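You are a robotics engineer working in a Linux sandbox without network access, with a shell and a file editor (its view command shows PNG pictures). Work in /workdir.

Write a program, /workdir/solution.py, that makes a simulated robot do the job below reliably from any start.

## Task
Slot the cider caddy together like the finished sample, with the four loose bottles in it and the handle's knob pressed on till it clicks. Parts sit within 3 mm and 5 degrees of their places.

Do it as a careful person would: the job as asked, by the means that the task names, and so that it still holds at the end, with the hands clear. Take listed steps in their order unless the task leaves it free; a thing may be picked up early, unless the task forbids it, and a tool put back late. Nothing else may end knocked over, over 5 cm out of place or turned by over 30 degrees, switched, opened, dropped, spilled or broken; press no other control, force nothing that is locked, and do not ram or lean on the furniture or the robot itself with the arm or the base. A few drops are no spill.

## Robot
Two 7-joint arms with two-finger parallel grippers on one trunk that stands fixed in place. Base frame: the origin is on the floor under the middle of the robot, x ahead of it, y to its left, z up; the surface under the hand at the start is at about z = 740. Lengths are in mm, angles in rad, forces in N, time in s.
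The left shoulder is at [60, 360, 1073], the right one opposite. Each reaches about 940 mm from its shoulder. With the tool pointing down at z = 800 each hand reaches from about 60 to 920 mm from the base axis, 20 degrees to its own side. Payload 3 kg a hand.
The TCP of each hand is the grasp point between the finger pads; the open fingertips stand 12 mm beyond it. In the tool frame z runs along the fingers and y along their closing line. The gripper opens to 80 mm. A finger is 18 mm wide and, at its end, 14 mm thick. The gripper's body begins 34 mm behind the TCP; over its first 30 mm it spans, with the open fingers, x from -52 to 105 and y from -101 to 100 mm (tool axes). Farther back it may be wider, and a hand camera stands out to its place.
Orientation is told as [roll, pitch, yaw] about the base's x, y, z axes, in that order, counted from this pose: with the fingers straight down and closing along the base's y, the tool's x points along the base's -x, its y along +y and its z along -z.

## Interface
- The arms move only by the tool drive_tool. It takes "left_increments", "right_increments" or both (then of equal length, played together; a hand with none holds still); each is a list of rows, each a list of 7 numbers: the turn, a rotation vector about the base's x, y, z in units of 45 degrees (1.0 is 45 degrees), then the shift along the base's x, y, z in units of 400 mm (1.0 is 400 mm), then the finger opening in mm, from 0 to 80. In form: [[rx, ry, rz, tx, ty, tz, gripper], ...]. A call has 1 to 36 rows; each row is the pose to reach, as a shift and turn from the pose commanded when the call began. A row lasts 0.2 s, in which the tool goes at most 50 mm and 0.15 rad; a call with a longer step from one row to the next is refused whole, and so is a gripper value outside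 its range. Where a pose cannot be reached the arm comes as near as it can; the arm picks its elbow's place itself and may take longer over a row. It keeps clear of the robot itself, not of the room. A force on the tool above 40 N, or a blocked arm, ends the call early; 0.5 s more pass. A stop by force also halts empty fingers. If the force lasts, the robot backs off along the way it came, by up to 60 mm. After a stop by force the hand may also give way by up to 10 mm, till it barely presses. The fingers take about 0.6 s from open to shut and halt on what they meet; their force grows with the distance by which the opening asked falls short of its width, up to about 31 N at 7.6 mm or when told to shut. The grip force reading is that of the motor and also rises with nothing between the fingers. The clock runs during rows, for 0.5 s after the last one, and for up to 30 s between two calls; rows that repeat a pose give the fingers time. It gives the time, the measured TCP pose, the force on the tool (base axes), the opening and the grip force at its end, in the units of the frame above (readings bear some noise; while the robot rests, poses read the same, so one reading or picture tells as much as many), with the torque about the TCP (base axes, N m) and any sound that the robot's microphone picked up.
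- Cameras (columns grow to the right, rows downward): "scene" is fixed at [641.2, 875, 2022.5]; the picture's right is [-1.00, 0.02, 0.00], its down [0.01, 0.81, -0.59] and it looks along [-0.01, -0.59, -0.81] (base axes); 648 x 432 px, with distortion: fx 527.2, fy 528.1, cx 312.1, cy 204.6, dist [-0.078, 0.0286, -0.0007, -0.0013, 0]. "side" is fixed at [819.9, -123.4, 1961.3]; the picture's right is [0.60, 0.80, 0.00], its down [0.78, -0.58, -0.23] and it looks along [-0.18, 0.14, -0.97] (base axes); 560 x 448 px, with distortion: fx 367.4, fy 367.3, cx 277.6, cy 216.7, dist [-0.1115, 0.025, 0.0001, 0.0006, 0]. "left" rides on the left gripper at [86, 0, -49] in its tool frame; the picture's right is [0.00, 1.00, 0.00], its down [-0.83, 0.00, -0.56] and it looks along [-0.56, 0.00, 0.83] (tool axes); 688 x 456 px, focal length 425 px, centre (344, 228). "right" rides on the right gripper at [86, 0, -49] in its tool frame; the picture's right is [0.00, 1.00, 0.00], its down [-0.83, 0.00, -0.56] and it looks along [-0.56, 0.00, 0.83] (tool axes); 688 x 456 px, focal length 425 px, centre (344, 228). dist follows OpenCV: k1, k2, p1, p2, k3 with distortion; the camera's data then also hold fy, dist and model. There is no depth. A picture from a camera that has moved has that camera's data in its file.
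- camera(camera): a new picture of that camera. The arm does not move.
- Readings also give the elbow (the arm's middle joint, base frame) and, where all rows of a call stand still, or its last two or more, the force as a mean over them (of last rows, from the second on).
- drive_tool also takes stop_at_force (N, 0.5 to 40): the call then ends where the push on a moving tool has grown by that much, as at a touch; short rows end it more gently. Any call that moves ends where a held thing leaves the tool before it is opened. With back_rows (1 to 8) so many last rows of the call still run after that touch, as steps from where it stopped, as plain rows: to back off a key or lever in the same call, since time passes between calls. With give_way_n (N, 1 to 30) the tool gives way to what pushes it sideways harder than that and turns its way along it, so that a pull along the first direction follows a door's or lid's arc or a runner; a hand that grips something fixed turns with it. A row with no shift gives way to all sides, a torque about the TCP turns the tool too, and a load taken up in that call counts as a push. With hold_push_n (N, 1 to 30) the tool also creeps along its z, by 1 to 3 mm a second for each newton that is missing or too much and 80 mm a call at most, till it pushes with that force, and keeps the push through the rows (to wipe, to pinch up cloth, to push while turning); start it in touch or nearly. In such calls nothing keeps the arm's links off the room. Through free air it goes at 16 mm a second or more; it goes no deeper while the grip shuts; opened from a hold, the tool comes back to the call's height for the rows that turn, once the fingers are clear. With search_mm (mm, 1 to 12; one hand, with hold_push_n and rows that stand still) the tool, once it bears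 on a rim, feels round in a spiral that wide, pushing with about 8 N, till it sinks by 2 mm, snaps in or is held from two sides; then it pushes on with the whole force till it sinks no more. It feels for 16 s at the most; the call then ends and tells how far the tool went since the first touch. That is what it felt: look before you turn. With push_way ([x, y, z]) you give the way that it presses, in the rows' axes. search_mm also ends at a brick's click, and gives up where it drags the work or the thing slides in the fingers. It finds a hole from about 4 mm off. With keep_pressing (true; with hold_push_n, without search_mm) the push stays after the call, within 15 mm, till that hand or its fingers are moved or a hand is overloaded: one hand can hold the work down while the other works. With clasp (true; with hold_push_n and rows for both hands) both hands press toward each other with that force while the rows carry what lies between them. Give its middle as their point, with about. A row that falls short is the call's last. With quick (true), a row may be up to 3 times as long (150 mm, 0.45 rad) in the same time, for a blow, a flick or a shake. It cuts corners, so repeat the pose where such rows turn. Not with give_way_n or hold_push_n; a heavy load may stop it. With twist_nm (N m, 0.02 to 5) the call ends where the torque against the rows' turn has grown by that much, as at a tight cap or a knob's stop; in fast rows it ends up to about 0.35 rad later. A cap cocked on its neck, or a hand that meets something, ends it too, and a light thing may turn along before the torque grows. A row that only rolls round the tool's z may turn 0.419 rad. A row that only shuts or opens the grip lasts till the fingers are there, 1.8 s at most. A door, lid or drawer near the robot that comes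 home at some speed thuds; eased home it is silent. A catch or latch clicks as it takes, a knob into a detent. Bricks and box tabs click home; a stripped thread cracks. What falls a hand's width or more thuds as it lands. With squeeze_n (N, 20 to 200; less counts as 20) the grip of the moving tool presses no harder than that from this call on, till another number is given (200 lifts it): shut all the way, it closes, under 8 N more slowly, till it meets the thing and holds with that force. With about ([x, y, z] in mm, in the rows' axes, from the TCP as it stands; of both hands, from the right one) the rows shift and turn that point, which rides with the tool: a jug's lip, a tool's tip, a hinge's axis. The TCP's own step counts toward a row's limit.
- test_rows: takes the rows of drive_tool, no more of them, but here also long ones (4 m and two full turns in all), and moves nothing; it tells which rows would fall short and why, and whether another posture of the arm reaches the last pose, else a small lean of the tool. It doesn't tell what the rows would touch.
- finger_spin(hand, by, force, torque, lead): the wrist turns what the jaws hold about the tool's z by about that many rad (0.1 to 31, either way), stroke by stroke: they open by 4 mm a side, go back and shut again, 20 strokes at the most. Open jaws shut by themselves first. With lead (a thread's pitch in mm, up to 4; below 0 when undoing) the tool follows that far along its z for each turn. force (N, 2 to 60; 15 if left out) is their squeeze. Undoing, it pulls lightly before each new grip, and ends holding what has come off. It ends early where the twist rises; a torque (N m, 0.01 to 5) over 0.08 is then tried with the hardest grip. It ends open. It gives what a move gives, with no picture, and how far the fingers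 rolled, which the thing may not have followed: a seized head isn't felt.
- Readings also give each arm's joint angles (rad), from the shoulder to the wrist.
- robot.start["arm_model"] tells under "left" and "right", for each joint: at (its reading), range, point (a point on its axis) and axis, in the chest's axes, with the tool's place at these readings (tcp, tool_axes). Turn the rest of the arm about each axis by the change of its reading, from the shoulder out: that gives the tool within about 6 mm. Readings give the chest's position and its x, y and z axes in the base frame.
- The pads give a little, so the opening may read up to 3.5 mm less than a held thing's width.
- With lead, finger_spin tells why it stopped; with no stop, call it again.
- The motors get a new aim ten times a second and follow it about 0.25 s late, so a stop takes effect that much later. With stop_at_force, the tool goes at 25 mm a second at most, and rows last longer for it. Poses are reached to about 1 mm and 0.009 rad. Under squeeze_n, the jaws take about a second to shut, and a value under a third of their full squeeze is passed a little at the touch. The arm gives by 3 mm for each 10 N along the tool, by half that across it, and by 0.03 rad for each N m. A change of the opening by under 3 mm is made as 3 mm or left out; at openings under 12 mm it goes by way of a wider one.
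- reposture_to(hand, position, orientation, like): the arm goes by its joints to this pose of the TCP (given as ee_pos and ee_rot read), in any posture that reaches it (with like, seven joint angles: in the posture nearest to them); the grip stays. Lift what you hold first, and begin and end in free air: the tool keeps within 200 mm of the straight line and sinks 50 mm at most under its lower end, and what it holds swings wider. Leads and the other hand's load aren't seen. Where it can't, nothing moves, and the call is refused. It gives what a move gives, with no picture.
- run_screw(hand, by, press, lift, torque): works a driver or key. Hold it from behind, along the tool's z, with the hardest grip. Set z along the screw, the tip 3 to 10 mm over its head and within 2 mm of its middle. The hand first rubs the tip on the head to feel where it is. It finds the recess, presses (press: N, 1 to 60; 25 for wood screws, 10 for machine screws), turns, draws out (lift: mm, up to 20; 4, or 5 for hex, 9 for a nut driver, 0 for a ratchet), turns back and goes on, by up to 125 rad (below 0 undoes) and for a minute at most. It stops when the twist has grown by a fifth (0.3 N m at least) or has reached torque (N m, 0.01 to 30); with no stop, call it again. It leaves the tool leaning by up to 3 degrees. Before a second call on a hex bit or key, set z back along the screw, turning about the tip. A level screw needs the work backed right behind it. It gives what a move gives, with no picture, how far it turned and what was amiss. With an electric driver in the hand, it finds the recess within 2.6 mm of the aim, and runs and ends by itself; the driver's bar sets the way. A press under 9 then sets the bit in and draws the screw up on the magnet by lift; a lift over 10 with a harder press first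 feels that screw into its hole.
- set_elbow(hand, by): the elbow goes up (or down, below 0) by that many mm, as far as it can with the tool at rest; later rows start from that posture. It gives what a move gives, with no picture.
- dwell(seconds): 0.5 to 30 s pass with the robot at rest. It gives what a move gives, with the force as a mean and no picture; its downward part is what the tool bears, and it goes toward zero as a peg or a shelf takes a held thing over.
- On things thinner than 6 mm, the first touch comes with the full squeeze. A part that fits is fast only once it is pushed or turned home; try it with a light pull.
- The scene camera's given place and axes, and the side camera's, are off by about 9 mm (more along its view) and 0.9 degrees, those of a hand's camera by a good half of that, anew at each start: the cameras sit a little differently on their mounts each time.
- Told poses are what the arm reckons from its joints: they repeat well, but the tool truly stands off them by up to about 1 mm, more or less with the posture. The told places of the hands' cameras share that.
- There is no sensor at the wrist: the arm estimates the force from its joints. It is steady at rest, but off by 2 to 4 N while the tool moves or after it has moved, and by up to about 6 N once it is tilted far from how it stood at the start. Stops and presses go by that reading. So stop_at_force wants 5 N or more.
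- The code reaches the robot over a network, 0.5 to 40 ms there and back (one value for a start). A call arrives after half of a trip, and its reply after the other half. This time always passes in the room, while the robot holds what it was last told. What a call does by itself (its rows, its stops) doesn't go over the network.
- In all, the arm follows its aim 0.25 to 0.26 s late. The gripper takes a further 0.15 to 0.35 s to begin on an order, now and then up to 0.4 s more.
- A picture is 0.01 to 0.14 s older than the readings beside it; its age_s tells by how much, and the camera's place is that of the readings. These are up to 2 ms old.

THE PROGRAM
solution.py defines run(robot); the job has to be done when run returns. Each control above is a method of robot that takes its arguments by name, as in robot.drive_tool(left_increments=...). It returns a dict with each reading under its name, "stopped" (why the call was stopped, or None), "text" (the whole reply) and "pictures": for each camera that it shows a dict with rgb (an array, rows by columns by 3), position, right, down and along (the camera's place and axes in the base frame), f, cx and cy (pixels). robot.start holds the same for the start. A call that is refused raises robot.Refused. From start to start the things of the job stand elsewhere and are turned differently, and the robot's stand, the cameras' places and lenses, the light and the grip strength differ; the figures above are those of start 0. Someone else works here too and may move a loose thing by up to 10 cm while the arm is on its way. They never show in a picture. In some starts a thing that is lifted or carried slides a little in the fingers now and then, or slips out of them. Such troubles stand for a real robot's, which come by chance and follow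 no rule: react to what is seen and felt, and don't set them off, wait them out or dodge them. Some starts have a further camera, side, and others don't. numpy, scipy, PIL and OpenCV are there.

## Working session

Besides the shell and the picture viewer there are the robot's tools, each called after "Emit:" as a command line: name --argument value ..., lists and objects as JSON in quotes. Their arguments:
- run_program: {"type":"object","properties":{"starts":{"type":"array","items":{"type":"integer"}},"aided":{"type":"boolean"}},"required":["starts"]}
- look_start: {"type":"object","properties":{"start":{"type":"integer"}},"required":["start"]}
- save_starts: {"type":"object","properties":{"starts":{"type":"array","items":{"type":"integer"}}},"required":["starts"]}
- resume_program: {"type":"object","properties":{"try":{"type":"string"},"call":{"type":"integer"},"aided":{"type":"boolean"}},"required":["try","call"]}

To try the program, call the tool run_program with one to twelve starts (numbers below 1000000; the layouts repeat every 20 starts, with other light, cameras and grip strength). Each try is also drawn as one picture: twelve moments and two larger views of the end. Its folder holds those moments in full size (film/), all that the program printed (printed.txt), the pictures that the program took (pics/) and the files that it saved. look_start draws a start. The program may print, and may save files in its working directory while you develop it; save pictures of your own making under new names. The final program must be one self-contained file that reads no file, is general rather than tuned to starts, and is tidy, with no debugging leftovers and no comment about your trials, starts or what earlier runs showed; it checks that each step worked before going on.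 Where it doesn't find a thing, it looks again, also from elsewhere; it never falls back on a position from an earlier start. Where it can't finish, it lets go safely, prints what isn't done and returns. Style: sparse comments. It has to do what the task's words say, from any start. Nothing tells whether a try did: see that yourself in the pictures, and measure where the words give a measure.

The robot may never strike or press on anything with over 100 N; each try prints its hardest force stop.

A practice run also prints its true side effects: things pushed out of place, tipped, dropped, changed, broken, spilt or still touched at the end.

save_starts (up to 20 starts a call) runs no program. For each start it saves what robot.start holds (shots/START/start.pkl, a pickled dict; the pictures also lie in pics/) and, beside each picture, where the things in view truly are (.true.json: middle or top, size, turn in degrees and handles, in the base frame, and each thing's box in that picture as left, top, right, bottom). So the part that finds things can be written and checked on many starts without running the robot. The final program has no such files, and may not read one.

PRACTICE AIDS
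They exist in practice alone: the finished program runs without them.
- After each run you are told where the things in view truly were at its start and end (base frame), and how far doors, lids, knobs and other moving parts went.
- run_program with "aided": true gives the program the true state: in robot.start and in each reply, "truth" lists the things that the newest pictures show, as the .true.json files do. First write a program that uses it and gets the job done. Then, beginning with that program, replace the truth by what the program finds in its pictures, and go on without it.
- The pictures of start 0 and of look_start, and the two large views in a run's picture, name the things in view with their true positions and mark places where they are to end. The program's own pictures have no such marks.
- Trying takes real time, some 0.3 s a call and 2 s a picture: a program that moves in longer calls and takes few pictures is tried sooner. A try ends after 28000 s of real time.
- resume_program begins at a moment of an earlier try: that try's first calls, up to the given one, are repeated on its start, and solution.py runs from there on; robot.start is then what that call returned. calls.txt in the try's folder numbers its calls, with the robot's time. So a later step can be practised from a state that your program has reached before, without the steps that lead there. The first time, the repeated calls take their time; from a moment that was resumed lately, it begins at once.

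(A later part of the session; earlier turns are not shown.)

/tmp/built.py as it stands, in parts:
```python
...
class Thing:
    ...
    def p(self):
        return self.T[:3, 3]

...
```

View /tmp/pick.png

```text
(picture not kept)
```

```bash
cd /workdir && cat src/e_arm.py
```

```text
# ---------------------------------------------------------------- arms

class Trouble(Exception):
    """A step did not go as planned."""


class NoWay(Trouble):
    """An arm cannot get there; nothing has moved."""


class Lost(Trouble):
    """A thing is not where it was thought to be."""

    def __init__(self, thing, what="is not where it was"):
        super().__init__(f"the {thing.name} {what}")
        self.thing = thing


class Slipped(Lost):
    def __init__(self, thing):
        super().__init__(thing, "slipped out of the fingers")


def hand_pose(p, yaw=0.0, pitch=0.0, pad=0.0):
    """Fingers down at p, turned by yaw and then tipped so that they point ahead by pitch."""
    return at(*p, yaw) @ spin(Y, -pitch) @ pose(R=DOWN) @ at(z=-pad)


def viewpoint(target, yaw, elevation, distance):
    T = hand_pose((0, 0, 0), yaw, 55.8 - elevation)
    return shifted(T, np.asarray(target) - apply(T @ LENS, Z * distance))


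def yaw_of(T):
    """The turn about the vertical, apart from any lean."""
    R = T[:3, :3] @ DOWN
    return np.degrees(np.arctan2(R[1, 0] - R[0, 1], R[0, 0] + R[1, 1]))


def between(a, b, limit=40.0):
    """The gap between two things, looked at no farther than limit."""
    if norm(a.middle - b.middle) - a.shape.radius - b.shape.radius > limit:
        return limit
    for one, other in ((a, b), (b, a)):
        points = apply(inv(other.T) @ one.T, one.shape.hull)
        points = points[np.all((points > other.shape.low - limit) & (points < other.shape.high + limit), 1)]
        if len(points):
            limit = min(limit, other.shape.distance(points).min())
        if limit <= 0:
            break
    return limit


ELBOW_LIFT = 150


class Chain:
    """An arm's kinematics; plans are made for postures near EASY, each joint counting by its WEIGHT."""
    EASY, WEIGHT = np.array([-0.6, 0, 0, 2.0, -0.4, 1.4, 0.15]), np.array([1.4, 0, 1.7, 0.3, 1.1, 0.3, 0.8])
    BALLS = np.array([90, 90, 80, 68, 62, 62, 62, 54, 56])

    def __init__(self, model, chest, sign):
        self.sign = sign
        self.zero, self.range = np.array(model["at"]), np.array(model["range"])
        self.points, self.axes = apply(chest, model["point"]), unit(np.array(model["axis"]) @ chest[:3, :3].T)
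        self.tool = chest @ pose(model["tcp"], np.array(model["tool_axes"]).T)
        self.shoulder = self.points[0]
        self.K = np.array([np.cross(np.eye(3), axis) for axis in self.axes])

    def forward(self, q):
        R, t = np.tile(np.eye(3), (len(q), 1, 1)), np.zeros((len(q), 3))
        points, axes = [], []
        for K, point, axis, angle in zip(self.K, self.points, self.axes, (q - self.zero).T):
            points.append(R @ point + t)
            axes.append(R @ axis)
            R = R @ (np.eye(3) + np.sin(angle)[:, None, None] * K + (1 - np.cos(angle))[:, None, None] * (K @ K))
            t = points[-1] - R @ point
        return R @ self.tool[:3, :3], R @ self.tool[:3, 3] + t, np.stack(points, 1), np.stack(axes, 1)

    def bearing(self, T):
        wrist = apply(T, -207 * Z) - self.shoulder
        return np.degrees(np.arctan2(wrist[1], wrist[0]))

    def twist(self, T):
        """The hand's yaw, counted so that it stays within the last joint's range."""
        middle = self.bearing(T) - 45 * self.sign
        return middle + wrap(yaw_of(T) - middle)

    def miss(self, q, poses):
        """How far the tool is off the poses, and how each joint moves it."""
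        R, p, points, axes = self.forward(q)
        error = np.c_[(poses[:, :3, 3] - p) / 300, Rotation.from_matrix(poses[:, :3, :3] @ R.transpose(0, 2, 1)).as_rotvec()]
        return error, np.concatenate([np.cross(axes, p[:, None] - points) / 300, axes], 2)

    def follow(self, q, poses):
        """Joint angles along the poses from q on: the robot moves its joints no more than it must, so the elbow may drift."""
        path = []
        for T in poses:
            (error,), (J,) = self.miss(q[None], T[None])
            q = np.clip(q + np.linalg.solve(J @ J.T + 1e-4 * np.eye(7), J @ error), *self.range.T)
            path.append(q)
        return path

    def raised(self, q, T):
        """The posture in which the tool stays at T and the elbow is up to ELBOW_LIFT higher."""
        first = height = self.links(q)[0, 2]
        while height < first + ELBOW_LIFT:
            swivel = np.linalg.svd(self.miss(q[None], T[None])[1][0].T)[2][-1]
            turned = max((self.follow(q + way * swivel, [T])[0] for way in (0.08, -0.08)), key=lambda q: self.links(q)[0, 2])
            if self.links(turned)[0, 2] < height + 1:
                break
            q, height = turned, self.links(turned)[0, 2]
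        return q

    def solve(self, poses):
        """Elbow-up joint angles for each pose, and how awkward they are (inf: out of reach)."""
        poses = np.array(poses)
        q = np.array([[-self.sign * rad(self.bearing(T)), 0.3, 0, 1.8, 0, 1.0, self.sign * rad(self.twist(T) - self.bearing(T))]
                      for T in poses])
        for pull in [1e-3] * 18 + [0] * 2:
            error, J = self.miss(q, poses)
            H = J @ J.transpose(0, 2, 1) + np.diag(self.WEIGHT + 0.7) * 1e-3
            b = J @ error[..., None] - (pull * self.WEIGHT * (q - self.EASY))[..., None]
            step = np.linalg.solve(H, b)[..., 0]
            q += step * np.minimum(1, 0.5 / np.maximum(np.abs(step).max(1, keepdims=True), 1e-9))
            q[:, 3] = np.maximum(q[:, 3], 0.6)
        spare = np.minimum(q - self.range[:, 0], self.range[:, 1] - q).min(1)
        awkward = 2 * ramp(spare, 0.7, 0.1) + 2 * ramp(q[:, 3], 1.3, 0.8) + 2 * ramp(q[:, 5], 0.45, 0) + ramp(np.abs(q[:, 4]), 1.2, 2.4)
        return q, np.where((norm(error, axis=1) < 0.01) & (spare > 0.1) & (q[:, 3] > 0.78), awkward, np.inf)

    def links(self, q):
        """Centres of the BALLS that cover the forearm, its side plate and the wrist."""
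        R, p, points, axes = (part[0] for part in self.forward(q[None]))
        forearm, inward = np.linspace(points[3], points[4], 6), -self.sign * axes[5]
        return np.r_[forearm, [points[4] + 76 * inward, forearm[3:5].mean(0) + 72 * inward, p - 225 * R[:, 2]]]


class Arm:
    def __init__(self, robot, side, things):
        self.robot, self.side, self.things = robot, side, things
        self.sign = 1 if side == "left" else -1
        start = robot.start
        self.chain = Chain(start["arm_model"][side], pose(start["chest position"], np.array(start["chest axes"]).T), self.sign)
        self.mount, self.other = Mount(), None
        self.held = self.hold = self.first_hold = self.grasp = None
        self.opening, self.trail = 80.0, []
        self.read(start)
        self.aim = self.T
        self.home = hand_pose((290, 610 * self.sign, 1130))

    def read(self, reply):
        if self.side + "_ee_pos" in reply:
            self.T = pose(reply[self.side + "_ee_pos"], Rotation.from_euler("xyz", reply[self.side + "_ee_rot"]).as_matrix() @ DOWN)
            self.force, self.width = np.array(reply[self.side + "_force"]), reply[self.side + "_width"]
            self.q = np.array(reply[self.side + "_joint angles"])
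            if self.held:
                self.held.T = self.T @ self.hold

    def call(self, control, **arguments):
        try:
            reply = getattr(self.robot, control)(**arguments)
        except self.robot.Refused as refusal:
            raise Trouble(f"the robot refused a move: {refusal}")
        for arm in (self, self.other):
            arm.read(reply)
        for arm in (self, self.other):
            if arm.held and (arm.width < arm.grasp.width - 6 or f"({arm.side} hand): the held thing left" in reply["text"]):
                thing, arm.held = arm.held, None
                self.aim, self.other.aim = self.T, self.other.T
                raise Slipped(thing)
        return reply

    def rows(self, poses):
        rows, last = [], np.zeros(3)
        for T in poses:
            v = turn_of(T[:3, :3] @ self.aim[:3, :3].T)
            last = min(v, v - 2 * np.pi * unit(v), key=lambda w: norm(w - last))
            rows.append([*(last / (np.pi / 4)).tolist(), *((T - self.aim)[:3, 3] / 400).tolist(), float(self.opening)])
        return rows

    def drive(self, poses, **options):
        """Plays poses as rows; returns the last reply."""
        while True:
            count = next((k for k, T in enumerate(poses[:36]) if gap(self.aim, T)[1] > 150), 36)
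            reply = self.call("drive_tool", **{self.side + "_increments": self.rows(poses[:count])}, **options)
            self.aim, poses = trued(poses[:count][-1]), poses[count:]
            if reply["stopped"] or gap(self.aim, self.T)[0] > 12:
                self.aim, poses = self.T, []
            if not poses:
                return reply

    def drive_both(self, mine, theirs):
        goals = {self: mine, self.other: theirs}
        reply = self.call("drive_tool", **{arm.side + "_increments": arm.rows([T] * 3) for arm, T in goals.items()})
        for arm, T in goals.items():
            arm.aim = arm.T if reply["stopped"] else T
        return reply

    def line(self, A, B, mm, degrees):
        """Poses from A to B; the hand turns the way that its last joint allows."""
        yaws = [self.chain.twist(T) for T in (A, B)]
        if abs(wrap(yaws[1] - yaws[0])) < 20:
            yaws[1] = yaws[0] + wrap(yaws[1] - yaws[0])
        a, b = (pose(T[:3, 3], turn(-Z * rad(yaw)) @ T[:3, :3]) for T, yaw in zip((A, B), yaws))
        count = int(max(gap(a, b)[0] / mm, (gap(a, b)[1] + abs(yaws[1] - yaws[0])) / degrees)) + 1
        shares = np.arange(1, count + 1) / count
        steps = [blend(a, b, s) for s in shares]
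        return [pose(T[:3, 3], turn(Z * rad(np.interp(s, (0, 1), yaws))) @ T[:3, :3]) for T, s in zip(steps, shares)]

    def paced(self, waypoints, speed):
        """Rows through the waypoints at speed (mm a row), easing in and out of each."""
        picks = []
        for A, B in zip((self.aim, *waypoints), waypoints):
            fine, k, stride = self.line(A, B, speed / 8, min(speed / 5, 8.0) / 8), -1, 0
            while k < len(fine) - 1:
                stride = max(1, min(8, stride + 2, (len(fine) - k) // 2))
                k += stride
                picks.append(fine[k])
        return picks

    def move(self, *waypoints, speed=36.0, opening=None):
        self.mind_elbow(self.paced(waypoints, 36), 16)
        self.opening = self.opening if opening is None else opening
        reply = self.drive(self.paced(waypoints, speed))
        if not reply["stopped"] and 3 < gap(self.T, waypoints[-1])[0] < 12:
            reply = self.drive([self.aim] * 3)
        off = gap(self.T, waypoints[-1])
        if reply["stopped"] or off[0] > 8 or off[1] > 3:
            self.aim = self.T
            raise Trouble(f"the {self.side} arm was stopped: {reply['stopped'] or 'out of reach'}")
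        self.aim = blend(self.aim, self.T, 0.25)

    def settle(self, T):
        self.move(T, speed=12)
        for _ in range(2):
            shift, degrees = gap(self.T, T)
            if shift < 0.5 and degrees < 0.3:
                break
            self.drive([pose(self.aim[:3, 3] + (T - self.T)[:3, 3], T[:3, :3] @ self.T[:3, :3].T @ self.aim[:3, :3])])

    def feel(self, by, force=6.0, speed=4.0):
        """Goes straight on till something pushes back; returns whether it did."""
        self.mind_elbow(self.line(self.aim, shifted(self.aim, by), 20, 7), 6)
        count = int(norm(by) / speed) + 1
        return bool(self.drive([shifted(self.aim, by * k / count) for k in range(1, count + 1)], stop_at_force=force)["stopped"])

    def grip(self, opening):
        self.opening = opening
        self.drive([self.aim] * 2)

    def take(self, thing, hold, grasp):
        self.held, self.grasp = thing, grasp
        self.hold = self.first_hold = trued(hold)
        thing.T = self.T @ hold

    def release(self):
        self.held = None
        self.grip(self.grasp.release)

    def snap(self):
        picture = self.robot.camera(camera=self.side)["pictures"][self.side]
        return View(picture, self.T, self.mount, fingers(BLIND, self.T, self.width) + self.other.body()[:3])

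    def body(self, T=None, width=None, load=None):
        """The hand, and what it holds (load: shape and its pose in the tool frame), as things."""
        T, width = self.T if T is None else T, self.width if width is None else width
        if load is None and self.held:
            load = self.held.shape, self.hold
        return [Thing(PALM, T)] + fingers(FINGER, T, width) + ([Thing(load[0], T @ load[1])] if load else [])

    def room(self, T, things, width=None, load=None, q=None, limit=30.0):
        """The least gap between the arm at T and the things or the table."""
        for part in self.body(T, width, load):
            limit = min(limit, part.lowest - TABLE)
            for thing in things:
                limit = between(part, thing, limit)
                if limit <= 0:
                    return limit
        if q is not None:
            balls = self.chain.links(q)
            near = [t for t in things if (norm(balls - t.middle, axis=1) - Chain.BALLS).min() < t.shape.radius + limit]
            limit = min(limit, *((gaps - Chain.BALLS).min() for gaps in [balls[:, 2] - TABLE] + [t.distance(balls) for t in near]))
        return limit

    def apart(self, T, q, width=None, load=None, their=None):
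        """The least gap between the arm at T and the other arm, as it stands or at their (pose, joint angles)."""
        their_T, their_q = their or (self.other.T, self.other.q)
        mine, theirs = self.body(T, width, load), self.other.body(their_T)
        my_balls, their_balls = self.chain.links(q), self.other.chain.links(their_q)
        gaps = [(norm(my_balls[:, None] - their_balls, axis=2) - Chain.BALLS[:, None] - Chain.BALLS).min()]
        gaps += [(part.distance(balls) - Chain.BALLS).min() for parts, balls in ((mine, their_balls), (theirs, my_balls)) for part in parts]
        return min(gaps + [between(a, b, 60) for a in mine for b in theirs])

    def obstacles(self, but=()):
        return [t for t in self.things if t not in (self.held, self.other.held, *but)]

    def reaches(self, poses):
        """Asks the robot whether the arm can follow these poses from where it stands."""
        picks = np.unique(np.linspace(0, len(poses) - 1, 30).round().astype(int))
        try:
            reply = self.robot.test_rows(**{self.side + "_increments": self.rows([poses[k] for k in picks])})
        except self.robot.Refused:
            return True
        return "fall short" not in reply["text"]

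    def stepping_stones(self, goal):
        """Poses by way of which the hand may get from where it is to the goal."""
        stones, heights = list(self.trail), (820, 860, 900, 940, 980, 1020, 1060, 1120, 1190)[0 if self.held else 2:]
        for end in (self.T, goal):
            inward = unit((self.chain.shoulder - end[:3, 3]) * [1, 1, 0])
            for T in (end, end @ at(z=-70)):
                stones += [T] + [shifted(T, Z * (z - T[2, 3])) for z in heights if z > T[2, 3] + 20]
            stones += [hand_pose(end[:3, 3] * [1, 1, 0] + inward * by + Z * z, self.chain.twist(end))
                       for by in (0, 120) for z in heights[::-2]]
        first, last = (np.array([T[1, 3], self.chain.twist(T)]) for T in (self.T, goal))
        for share, x, z in itertools.product((0.25, 0.75), (420, 600), heights[::-2]):
            y, yaw = (1 - share) * first + share * last
            stones.append(hand_pose((x, y, z), yaw))
        return [T for T in stones if T is not self.T and T is not goal]

    def route(self, goal, width, narrow, margin):
        """Waypoints to the goal that keep a margin; narrow (mm) is how far from its ends the way may stay as tight as they are."""
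        things = self.obstacles()
        nodes = [self.T, goal] + self.stepping_stones(goal)
        q, awkward = self.chain.solve(nodes)
        ends = [(T, self.room(T, things, width, q=joints), self.apart(T, joints, width)) for T, joints in zip(nodes[:2], q)]

        def clear(T, joints):
            extra = [0.11 * max(0, np.dot(gap(T, end), (1, 2.5)) - narrow) - 2 for end, _, _ in ends]
            room, apart = (min(wish, *(end[k] + e for end, e in zip(ends, extra))) for k, wish in ((1, margin), (2, 2 * margin)))
            return self.room(T, things, width, q=joints, limit=room + 1) >= room and self.apart(T, joints, width) >= apart

        def passable(A, B):
            path = self.line(A, B, 18, 7)
            q, awkward = self.chain.solve(path)
            return np.isfinite(awkward[2 * (A is self.T):]).all() and all(clear(path[k], q[k]) for k in np.argsort([T[2, 3] for T in path]))

        if not np.isfinite(awkward[1]):
            return None
        nodes = nodes[:2] + [T for T, joints, a in zip(nodes[2:], q[2:], awkward[2:]) if np.isfinite(a) and clear(T, joints)]
        points, yaws = np.array([T[:3, 3] for T in nodes]), np.array([self.chain.twist(T) for T in nodes])
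        leans = np.array([turn(-Z * rad(yaw)) @ T[:3, 2] for T, yaw in zip(nodes, yaws)])
        lowest = np.array([min(part.lowest for part in self.body(T, width)) for T in nodes]) - TABLE
        ways = points[:, None] - points
        cost = 60 + norm(ways, axis=2) + np.abs(yaws[:, None] - yaws) + 250 * norm(leans[:, None] - leans, axis=2)
        cost *= 1 + bool(self.held) * (lowest[:, None] + lowest) / 200
        checked, refusals = set(), 0
        for attempt in range(200):
            too_low = np.minimum(lowest[:, None], lowest) < max(2 * attempt - 120, 0 if self.held else 145)
            previous, chain = dijkstra(cost + 5 * norm(ways[..., :2], axis=2) * too_low, indices=0, return_predecessors=True)[1], [1]
            while chain[0] > 0:
                chain.insert(0, previous[chain[0]])
            if chain[0] < 0:
                break
            legs = list(zip(chain, chain[1:]))
            for leg in legs:
                if leg not in checked and not passable(nodes[leg[0]], nodes[leg[1]]):
                    cost[leg] = np.inf
                    break
                checked.add(leg)
            else:
                if self.reaches([T for i, j in legs for T in self.line(nodes[i], nodes[j], 18, 7)]):
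                    return [nodes[k] for k in chain[1:]]
                cost[max(legs, key=lambda leg: cost[leg])] = np.inf
                refusals += 1
                if refusals > 5:
                    break

    def strayed(self):
        return np.abs(self.q - self.chain.solve([self.T])[0][0]).max() > 0.7

    def raise_elbow(self):
        self.call("set_elbow", hand=self.side, by=ELBOW_LIFT)
        self.aim = self.T

    def headroom(self, q, poses):
        """The least gap between the forearm and the things, as the robot will carry it along the poses from q on."""
        balls = np.array([self.chain.links(joints)[:-1] for joints in self.chain.follow(q, poses)])
        return min((gaps - Chain.BALLS[:-1]).min() for gaps in [balls[..., 2] - TABLE] + [t.distance(balls) for t in self.obstacles()])

    def mind_elbow(self, poses, margin):
        """Raises the elbow where the forearm would else come within the margin of something."""
        room = self.headroom(self.q, poses)
        if room < margin and self.headroom(self.chain.raised(self.q, self.T), poses) > room + 4:
            self.raise_elbow()

    def travel(self, goal, opening=None):
        """Goes to a pose in free air by a clear way."""
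        width = self.width if self.held or opening is None else max(self.width, opening)
        remedies = [self.raise_elbow] + [self.park] * (goal is not self.home)
        wishes = [(0, 22), (110, 22), (260, 22)] + [(110, 10)] * bool(self.held or goal is self.home)
        while not (route := next(filter(None, (self.route(goal, width, *wish) for wish in wishes)), None)):
            if not (remedies and self.strayed()):
                raise NoWay(f"no clear way for the {self.side} arm")
            remedies.pop(0)()
        self.trail = [self.T] + route[:-1]
        stages = [route]
        if self.headroom(self.q, self.paced(route, 36)) < 16:
            stages = [[T] for A, B in zip(self.trail, route) for T in self.line(A, B, 120, 35)]
        for stage in stages:
            self.move(*stage, speed=30 if self.held else 44, opening=opening)

    def park(self):
        if gap(self.T, self.home)[0] > 10:
            self.travel(self.home)
        if self.strayed():
            with suppress(Trouble):
                self.call("reposture_to", hand=self.side, position=self.home[:3, 3].tolist(), orientation=[0.0, 0.0, 0.0],
                          like=self.chain.solve([self.home])[0][0].tolist())
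            self.aim = self.T
```

```bash
cd /workdir && ls; cat bexp.sh; cat src/z_note.py; cat mkfinal.py; ls ends; sed -n 1,110p src/g_plan.py
```

```text
bexp.sh
chk.py
dev.py
e1.py
e2.py
e3.py
e4.py
e5.py
e6.py
ek.py
el.py
el2.py
el3.py
el4.py
el5.py
el6.py
el7.py
ends
er.py
ev.py
ev.sh
exp.py
exp_base.py
final_027.py
final_030.py
final_038.py
gp.py
gp2.py
hooks.py
lab.pkl
lay.py
mkfinal.py
mkres.py
mkworlds.py
mock.py
mont.py
p.py
pick.py
pics
q.py
q2.py
rect.py
res.pkl
rp.py
rp2.py
rp3.py
runs
rw.py
sheet.py
shots
solution.py
src
src_019
src_020
src_021
src_022
src_023
src_025
src_027
src_031
start0
sum.sh
t.py
t1.py
t2.py
t2b.py
t2c.py
t3.py
t4.py
t5.py
t6.py
t7.py
t8.py
t9.py
tb.py
tb2.py
tb3.py
tc.py
td.py
te.py
tf.py
tl.py
tq.py
tq2.py
tr.py
ts.py
v
wa.py
wb.py
worlds
worlds.txt
ws
wv.py
x1.py
x2.py
x3.py
x4.py
x5.py
cd /workdir; cat src/*.py exp.py hooks.py > solution.py


def note(*words):
    with np.printoptions(precision=2, suppress=True):
        print(*[np.array(w, float) if isinstance(w, tuple) else w for w in words], flush=True, file=NOTE_FILE[0])


NOTE_FILE = [None]
import ast,glob,re,collections,sys
src=''.join(open(f).read() for f in sorted(glob.glob('/workdir/src/*.py')) if 'z_note' not in f)
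src=''.join(l for l in src.splitlines(True) if not re.match(r'\s*note\(.*\)\s*$',l))
assert 'note(' not in src
tree=ast.parse(src);out=sys.argv[1] if len(sys.argv)>1 else '/workdir/solution.py';open(out,'w').write(src)
words=collections.Counter(re.findall(r'\w+',src))
for n in ast.walk(tree):
    if isinstance(n,(ast.FunctionDef,ast.ClassDef)) and words[n.name]==1 and not n.name.startswith('__'): print('unused def',n.name)
    if isinstance(n,ast.Name) and isinstance(n.ctx,ast.Store) and words[n.id]==1: print('unused name',n.id)
    if isinstance(n,ast.Attribute) and isinstance(n.ctx,ast.Store) and words[n.attr]==1: print('unused attr',n.attr)
    if isinstance(n,ast.FunctionDef):
        load={x.id for x in ast.walk(n) if isinstance(x,ast.Name) and isinstance(x.ctx,ast.Load)}
        for x in {x.id for x in ast.walk(n) if isinstance(x,ast.Name) and isinstance(x.ctx,ast.Store)}|{a.arg for a in n.args.args}:
            if x not in load and x not in('_','self'): print('unused local',n.name,x)
print(len(src.splitlines()),'lines; longest',max(map(len,src.splitlines())),'; over 140:',sum(len(l)>140 for l in src.splitlines()))
027.txt
031.txt
039.txt


# ---------------------------------------------------------------- planning

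class Grasp:
    """A pose of the tool in a part's frame, with the part's width between the pads."""

    def __init__(self, T, width, cost=0.0):
        self.T, self.width, self.cost = T, width, cost
        self.opening, self.release = min(width + 22, 80), min(width + 12, 80)


def fan(points, pitches, width, yaw=0, easy=0, cost=0.0):
    return [Grasp(hand_pose(point, yaw, sign * pitch, PAD), width, cost + abs(pitch - easy) / 50)
            for point in points for pitch in pitches for sign in ((1, -1) if pitch % 180 else (1,))]


def shy(lean, height):
    """How far a leaning hand stays short of a point at this height, for its fingertips to clear the table."""
    return max(0, 8 + (9.5 * abs(np.sin(rad(lean))) + 2.4 - height) / np.cos(rad(lean)))


def lying(points, leans, width, height, yaw=0, roll=0):
    """Grasps of a part that lies on its side, closing along its y (yaw 0), its x (yaw 90) or its z (roll 90)."""
    return [Grasp(at(*point, yaw) @ spin(X, roll) @ hand_pose((0, 0, 0), 0, lean + 90 - roll, PAD + shy(lean, height)) @ at(yaw=flip),
                  width, abs(lean) / 50) for point in points for lean in leans for flip in (0, 180)]


def pinches(board):
    """Grasps by the faces, all round a board's rim."""
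    rim = np.flatnonzero(board.n2[:, 1] > 0.9)[5::10]
    return [Grasp(hand_pose((point - 9 * n) * [1, 0, 1], 0, np.degrees(np.arctan2(-n[0], n[2])) + lean, PAD),
                  2 * board.high[1], 1 + abs(lean) / 50)
            for point, n in zip(board.points[rim], board.n1[rim]) for lean in (0, 40, -40)]


DIVIDER_GRASPS = (fan([(21, 0, 49), (-21, 0, 49)], (0, 15, 30), 8) + fan([(42, 0, 49), (-42, 0, 49)], (0, 15, 30, 42), 8, cost=0.3)
                  + fan([(52, 0, 50), (-52, 0, 50)], (0, 20, 40, 55), 8, cost=1.2))
GRASPS = {
    FLOOR: fan([(81, 0, 21), (-81, 0, 21)], (0, 15), 44),
    END: fan([(0, 0, 194)], (0, 15, 30), 12),
    RAIL: fan([(19, 0, 44), (-19, 0, 44)], (0, 8, 20), 8) + fan([(38, 0, 42), (-38, 0, 42)], (0, 15, 30), 8, cost=1.0),
    LOWER: DIVIDER_GRASPS,
    UPPER: DIVIDER_GRASPS,
    PEG: (fan([(0, 0, 42)], (0, 20, 40), 26, 90) + fan([(0, 6, 45), (0, -6, 45)], (38, 41, 44, 59, 63), 26, 90)
          + fan([(0, 0, 42)], (0, 20, 40), 20, cost=0.3)),
    BOTTLE: fan([(0, 0, 122)], (0, 15, 25, 35), 28),
    KNOB: fan([(0, 0, 13)], (0,), 28) + fan([(0, 0, 15)], (20, 35), 28) + fan([(1, 0, 15.5), (-1, 0, 15.5)], (48,), 28, cost=1),
    HANDLE: fan([(0, 0, 3.2)], (90,), 28, easy=90),
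    HOLDER: fan([(0, 0, 22), (48, 0, 22)], (0, 20, 35), 50),
    REST: fan([(55, 0, 18)], (0, 15), 44),
}
# Further grasps, only to get a fallen part up again.
LEANS = 0, 20, -20, 40, -40
ROUGH = {
    END: pinches(END),
    RAIL: pinches(RAIL) + lying([(x, 0, 25) for x in (0, 25, -25, 50, -50)], (0, 15, -15, 30, -30), 50, 4, roll=90),
    **{d: pinches(d) + lying([(x, 0, 30) for x in (22, -22, 50, -50)], (0, 15, -15, 30, -30), 60, 4, roll=90) for d in (LOWER, UPPER)},
    PEG: (lying([(0, 0, 39)], LEANS, 26, 10, 90) + lying([(0, 0, 39), (0, 0, 14)], LEANS, 20, 13)
          + lying([(0, 0, 26)], (0, 25, -25), 52, 10, roll=90) + lying([(0, 0, 26)], (0, 25, -25), 52, 13, 90, 90)
          + fan([(0, 0, 12)], (180, 160), 20, easy=180) + fan([(2.5, 0, 12), (-2.5, 0, 12)], (135,), 20, easy=180)),
    BOTTLE: (lying([(0, 0, 55)], (0, -25, 25, -45), 51, 25) + lying([(0, 0, 25)], (25, 50), 51, 25)
             + lying([(0, 0, 122)], (0, -25, -50), 28, 25)),
    KNOB: (lying([(0, 0, 11)], LEANS, 28, 14) + lying([(0, 0, 10.5)], (0,), 21, 11, roll=90)
           + fan([(0, 0, 8)], (180, 160), 28, easy=180) + fan([(1, 0, 5.5), (-1, 0, 5.5)], (132,), 28, easy=180)),
    HANDLE: lying([(0, 0, 6)], (0, 30, 55), 28, 14) + lying([(0, 0, z) for z in (45, 85, 130, 174)], (0, 30, -30, -55), 16, 8),
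}
SMALL, BOARDS, STANDS = (PEG, KNOB, BOTTLE), (END, RAIL, LOWER, UPPER), (RACK, HOLDER, REST)
NOTHING = ()
SLIDE = 36.0
UP = np.array([[0, 0, 25.0]])


class Seat:
    """A place in the caddy, in the floor's frame; a part comes in by the offsets in way and stays once it is within depth."""

    def __init__(self, shape, T, way, stage):
        self.shape, self.T, self.way, self.stage = shape, T, np.array(way, float), stage
        self.thing, self.anchors, self.corrections = None, [], 0
        self.depth = {END: 50, HANDLE: 171, KNOB: 14}.get(shape, 6)


def make_seats():
    seats = []
    for shape, T in ASSEMBLED[1:]:
        x, y = np.sign(T[:2, 3])
        stage, way = {LOWER: (0, [(0, 0, 22), (0, 0, 8)]), UPPER: (1, [(0, 0, 80), (0, 0, 66)]),
                      END: (2, [(58 * x, 0, 42), (55 * x, 0, 6)]), PEG: (3, [(14 * x, 0, 42), (0, 0, 31)]),
                      RAIL: (3, [(0, 14 * y, 74), (0, 0, 56)]), BOTTLE: (4, [(0, 0, 96), (0, 0, 80)]),
                      HANDLE: (5, [(195, 0, 0), (180, 0, 0)]), KNOB: (6, [(-40, 0, 0), (-24, 0, 0)])}[shape]
        seats.append(Seat(shape, T, way, stage))
    for seat in seats:
        seat.anchors = [s for s in seats if s.shape is {UPPER: LOWER, RAIL: END, HANDLE: END, KNOB: HANDLE}.get(seat.shape)]
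    return sorted(seats, key=lambda seat: (seat.stage, seat.shape is RAIL))


def backed(T, by):
    return T @ at(z=-by)


def all_grasps(shape):
    return GRASPS[shape] + ROUGH.get(shape, [])


def hand_points(tool, opening):
    return np.concatenate([apply(tool, PALM.hull[::12])] + [finger.hull[::3] for finger in fingers(FINGER, tool, opening)])


def suited(shape, grasp, lie):
    """The lie, labelled so that a grasp comes from above and clears the table; None if it cannot."""
```

```bash
cd /workdir && cat > botstat.py <<'EOF'
import re,sys,glob,numpy as np
E=[]
for fn in sorted(glob.glob('ends/*.txt')):
  for line in open(fn):
    if ':' not in line: continue
    st,txt=line.split(':',1)
    items=[(n.split()[-1],np.array(eval(c)),float(a)) for n,c,a in re.findall(r'([a-z ]+?) middle (\[[^\]]*\]), turned (-?[\d.]+)',txt)]
    f=[i for i in items if i[0]=='floor'][0]
    ref={'floor':[(0,0)],'end':[(72.3,0),(-72.3,0)],'rail':[(0,69.2),(0,-69.2)],'peg':[(88.9,0),(-88.9,0)]}
    best=None
    for d in np.arange(-0.5,0.51,0.05):
      for dx in np.arange(-.5,.51,.25):
       for dy in np.arange(-.5,.51,.25):
        a=np.radians(f[2]+d);R=np.array([[np.cos(a),np.sin(a)],[-np.sin(a),np.cos(a)]]);c=f[1][:2]+[dx,dy]
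        s=sum(min(np.sum((R@(p[:2]-c)-q)**2) for q in ref[n]) for n,p,y in items if n in ref)
        if best is None or s<best[0]: best=(s,R,c)
    _,R,c=best
    b=[R@(p[:2]-c) for n,p,y in items if n=='bottle']
    e=[np.abs(v)-34.8 for v in b]
    E+=e
    print(fn[5:8],st,' '.join('(%+.1f %+.1f|%.1f)'%(*v,np.hypot(*v)) for v in e))
E=np.array(E);print(E.mean(0),E.std(0),len(E),np.percentile(np.hypot(*E.T),[50,90,100]))
EOF
python3 botstat.py
```

```text
027 100 (-1.0 -1.6|1.9) (-1.6 -1.0|1.9) (+0.4 +0.0|0.4) (+1.0 -0.6|1.2)
027 101 (+0.5 +0.3|0.6) (-0.5 +0.6|0.8) (+0.4 -0.2|0.5) (-0.4 +0.1|0.4)
027 102 (+1.3 -0.0|1.3) (-1.2 +0.4|1.3) (-0.6 -1.3|1.4) (-0.3 -0.7|0.8)
027 103 (-1.0 +0.5|1.1) (-0.7 -0.4|0.8) (-0.9 +0.7|1.1) (-0.2 -0.4|0.4)
027 104 (+0.3 +0.8|0.9) (-0.1 +0.9|0.9) (-0.4 +0.7|0.8) (+0.6 +0.8|0.9)
027 105 (-1.5 +0.2|1.5) (+1.1 +0.0|1.1) (-0.6 -0.5|0.8) (+1.5 -1.9|2.4)
031 106 (+0.6 -0.8|1.0) (-1.2 +0.2|1.2) (-0.6 -0.5|0.8) (+0.0 -0.1|0.1)
031 107 (-1.3 +0.9|1.6) (+1.2 -2.6|2.8) (+0.7 -0.5|0.9) (+0.2 -1.1|1.1)
031 108 (+0.4 -0.8|0.9) (-0.9 -0.4|1.0) (-1.1 -0.6|1.2) (-1.3 -1.4|1.9)
031 109 (+0.7 -1.7|1.8) (-0.6 +0.1|0.6) (+1.1 -0.7|1.3) (-0.9 -0.3|0.9)
031 110 (-1.0 -0.3|1.0) (-1.4 -0.4|1.5) (-1.7 +0.6|1.8) (-0.2 -1.8|1.8)
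031 111 (-1.0 -1.2|1.6) (-0.1 -0.7|0.7) (-0.8 +0.4|0.9) (-0.7 -1.1|1.3)
039 118 (-0.4 -0.7|0.8) (-0.7 -0.9|1.1) (+0.1 -0.2|0.3) (-0.2 -0.4|0.4)
039 119 (+0.9 -0.8|1.3) (-0.9 -0.3|1.0) (-1.0 -0.0|1.0) (+0.2 -0.7|0.7)
039 120 (-1.1 -1.5|1.9) (-1.0 -0.1|1.0) (-1.5 -0.6|1.6) (-0.6 -0.0|0.6)
039 121 (+1.4 -1.3|1.9) (-0.2 -1.1|1.1) (+2.3 -1.7|2.8) (+1.8 -1.1|2.1)
039 122 (-1.5 -1.6|2.2) (-0.2 -0.4|0.5) (-1.7 -0.1|1.7) (-0.4 -1.9|1.9)
[-0.2644667  -0.47804674] [0.92190896 0.77066864] 68 [1.07339635 1.92111626 2.80845511]
```

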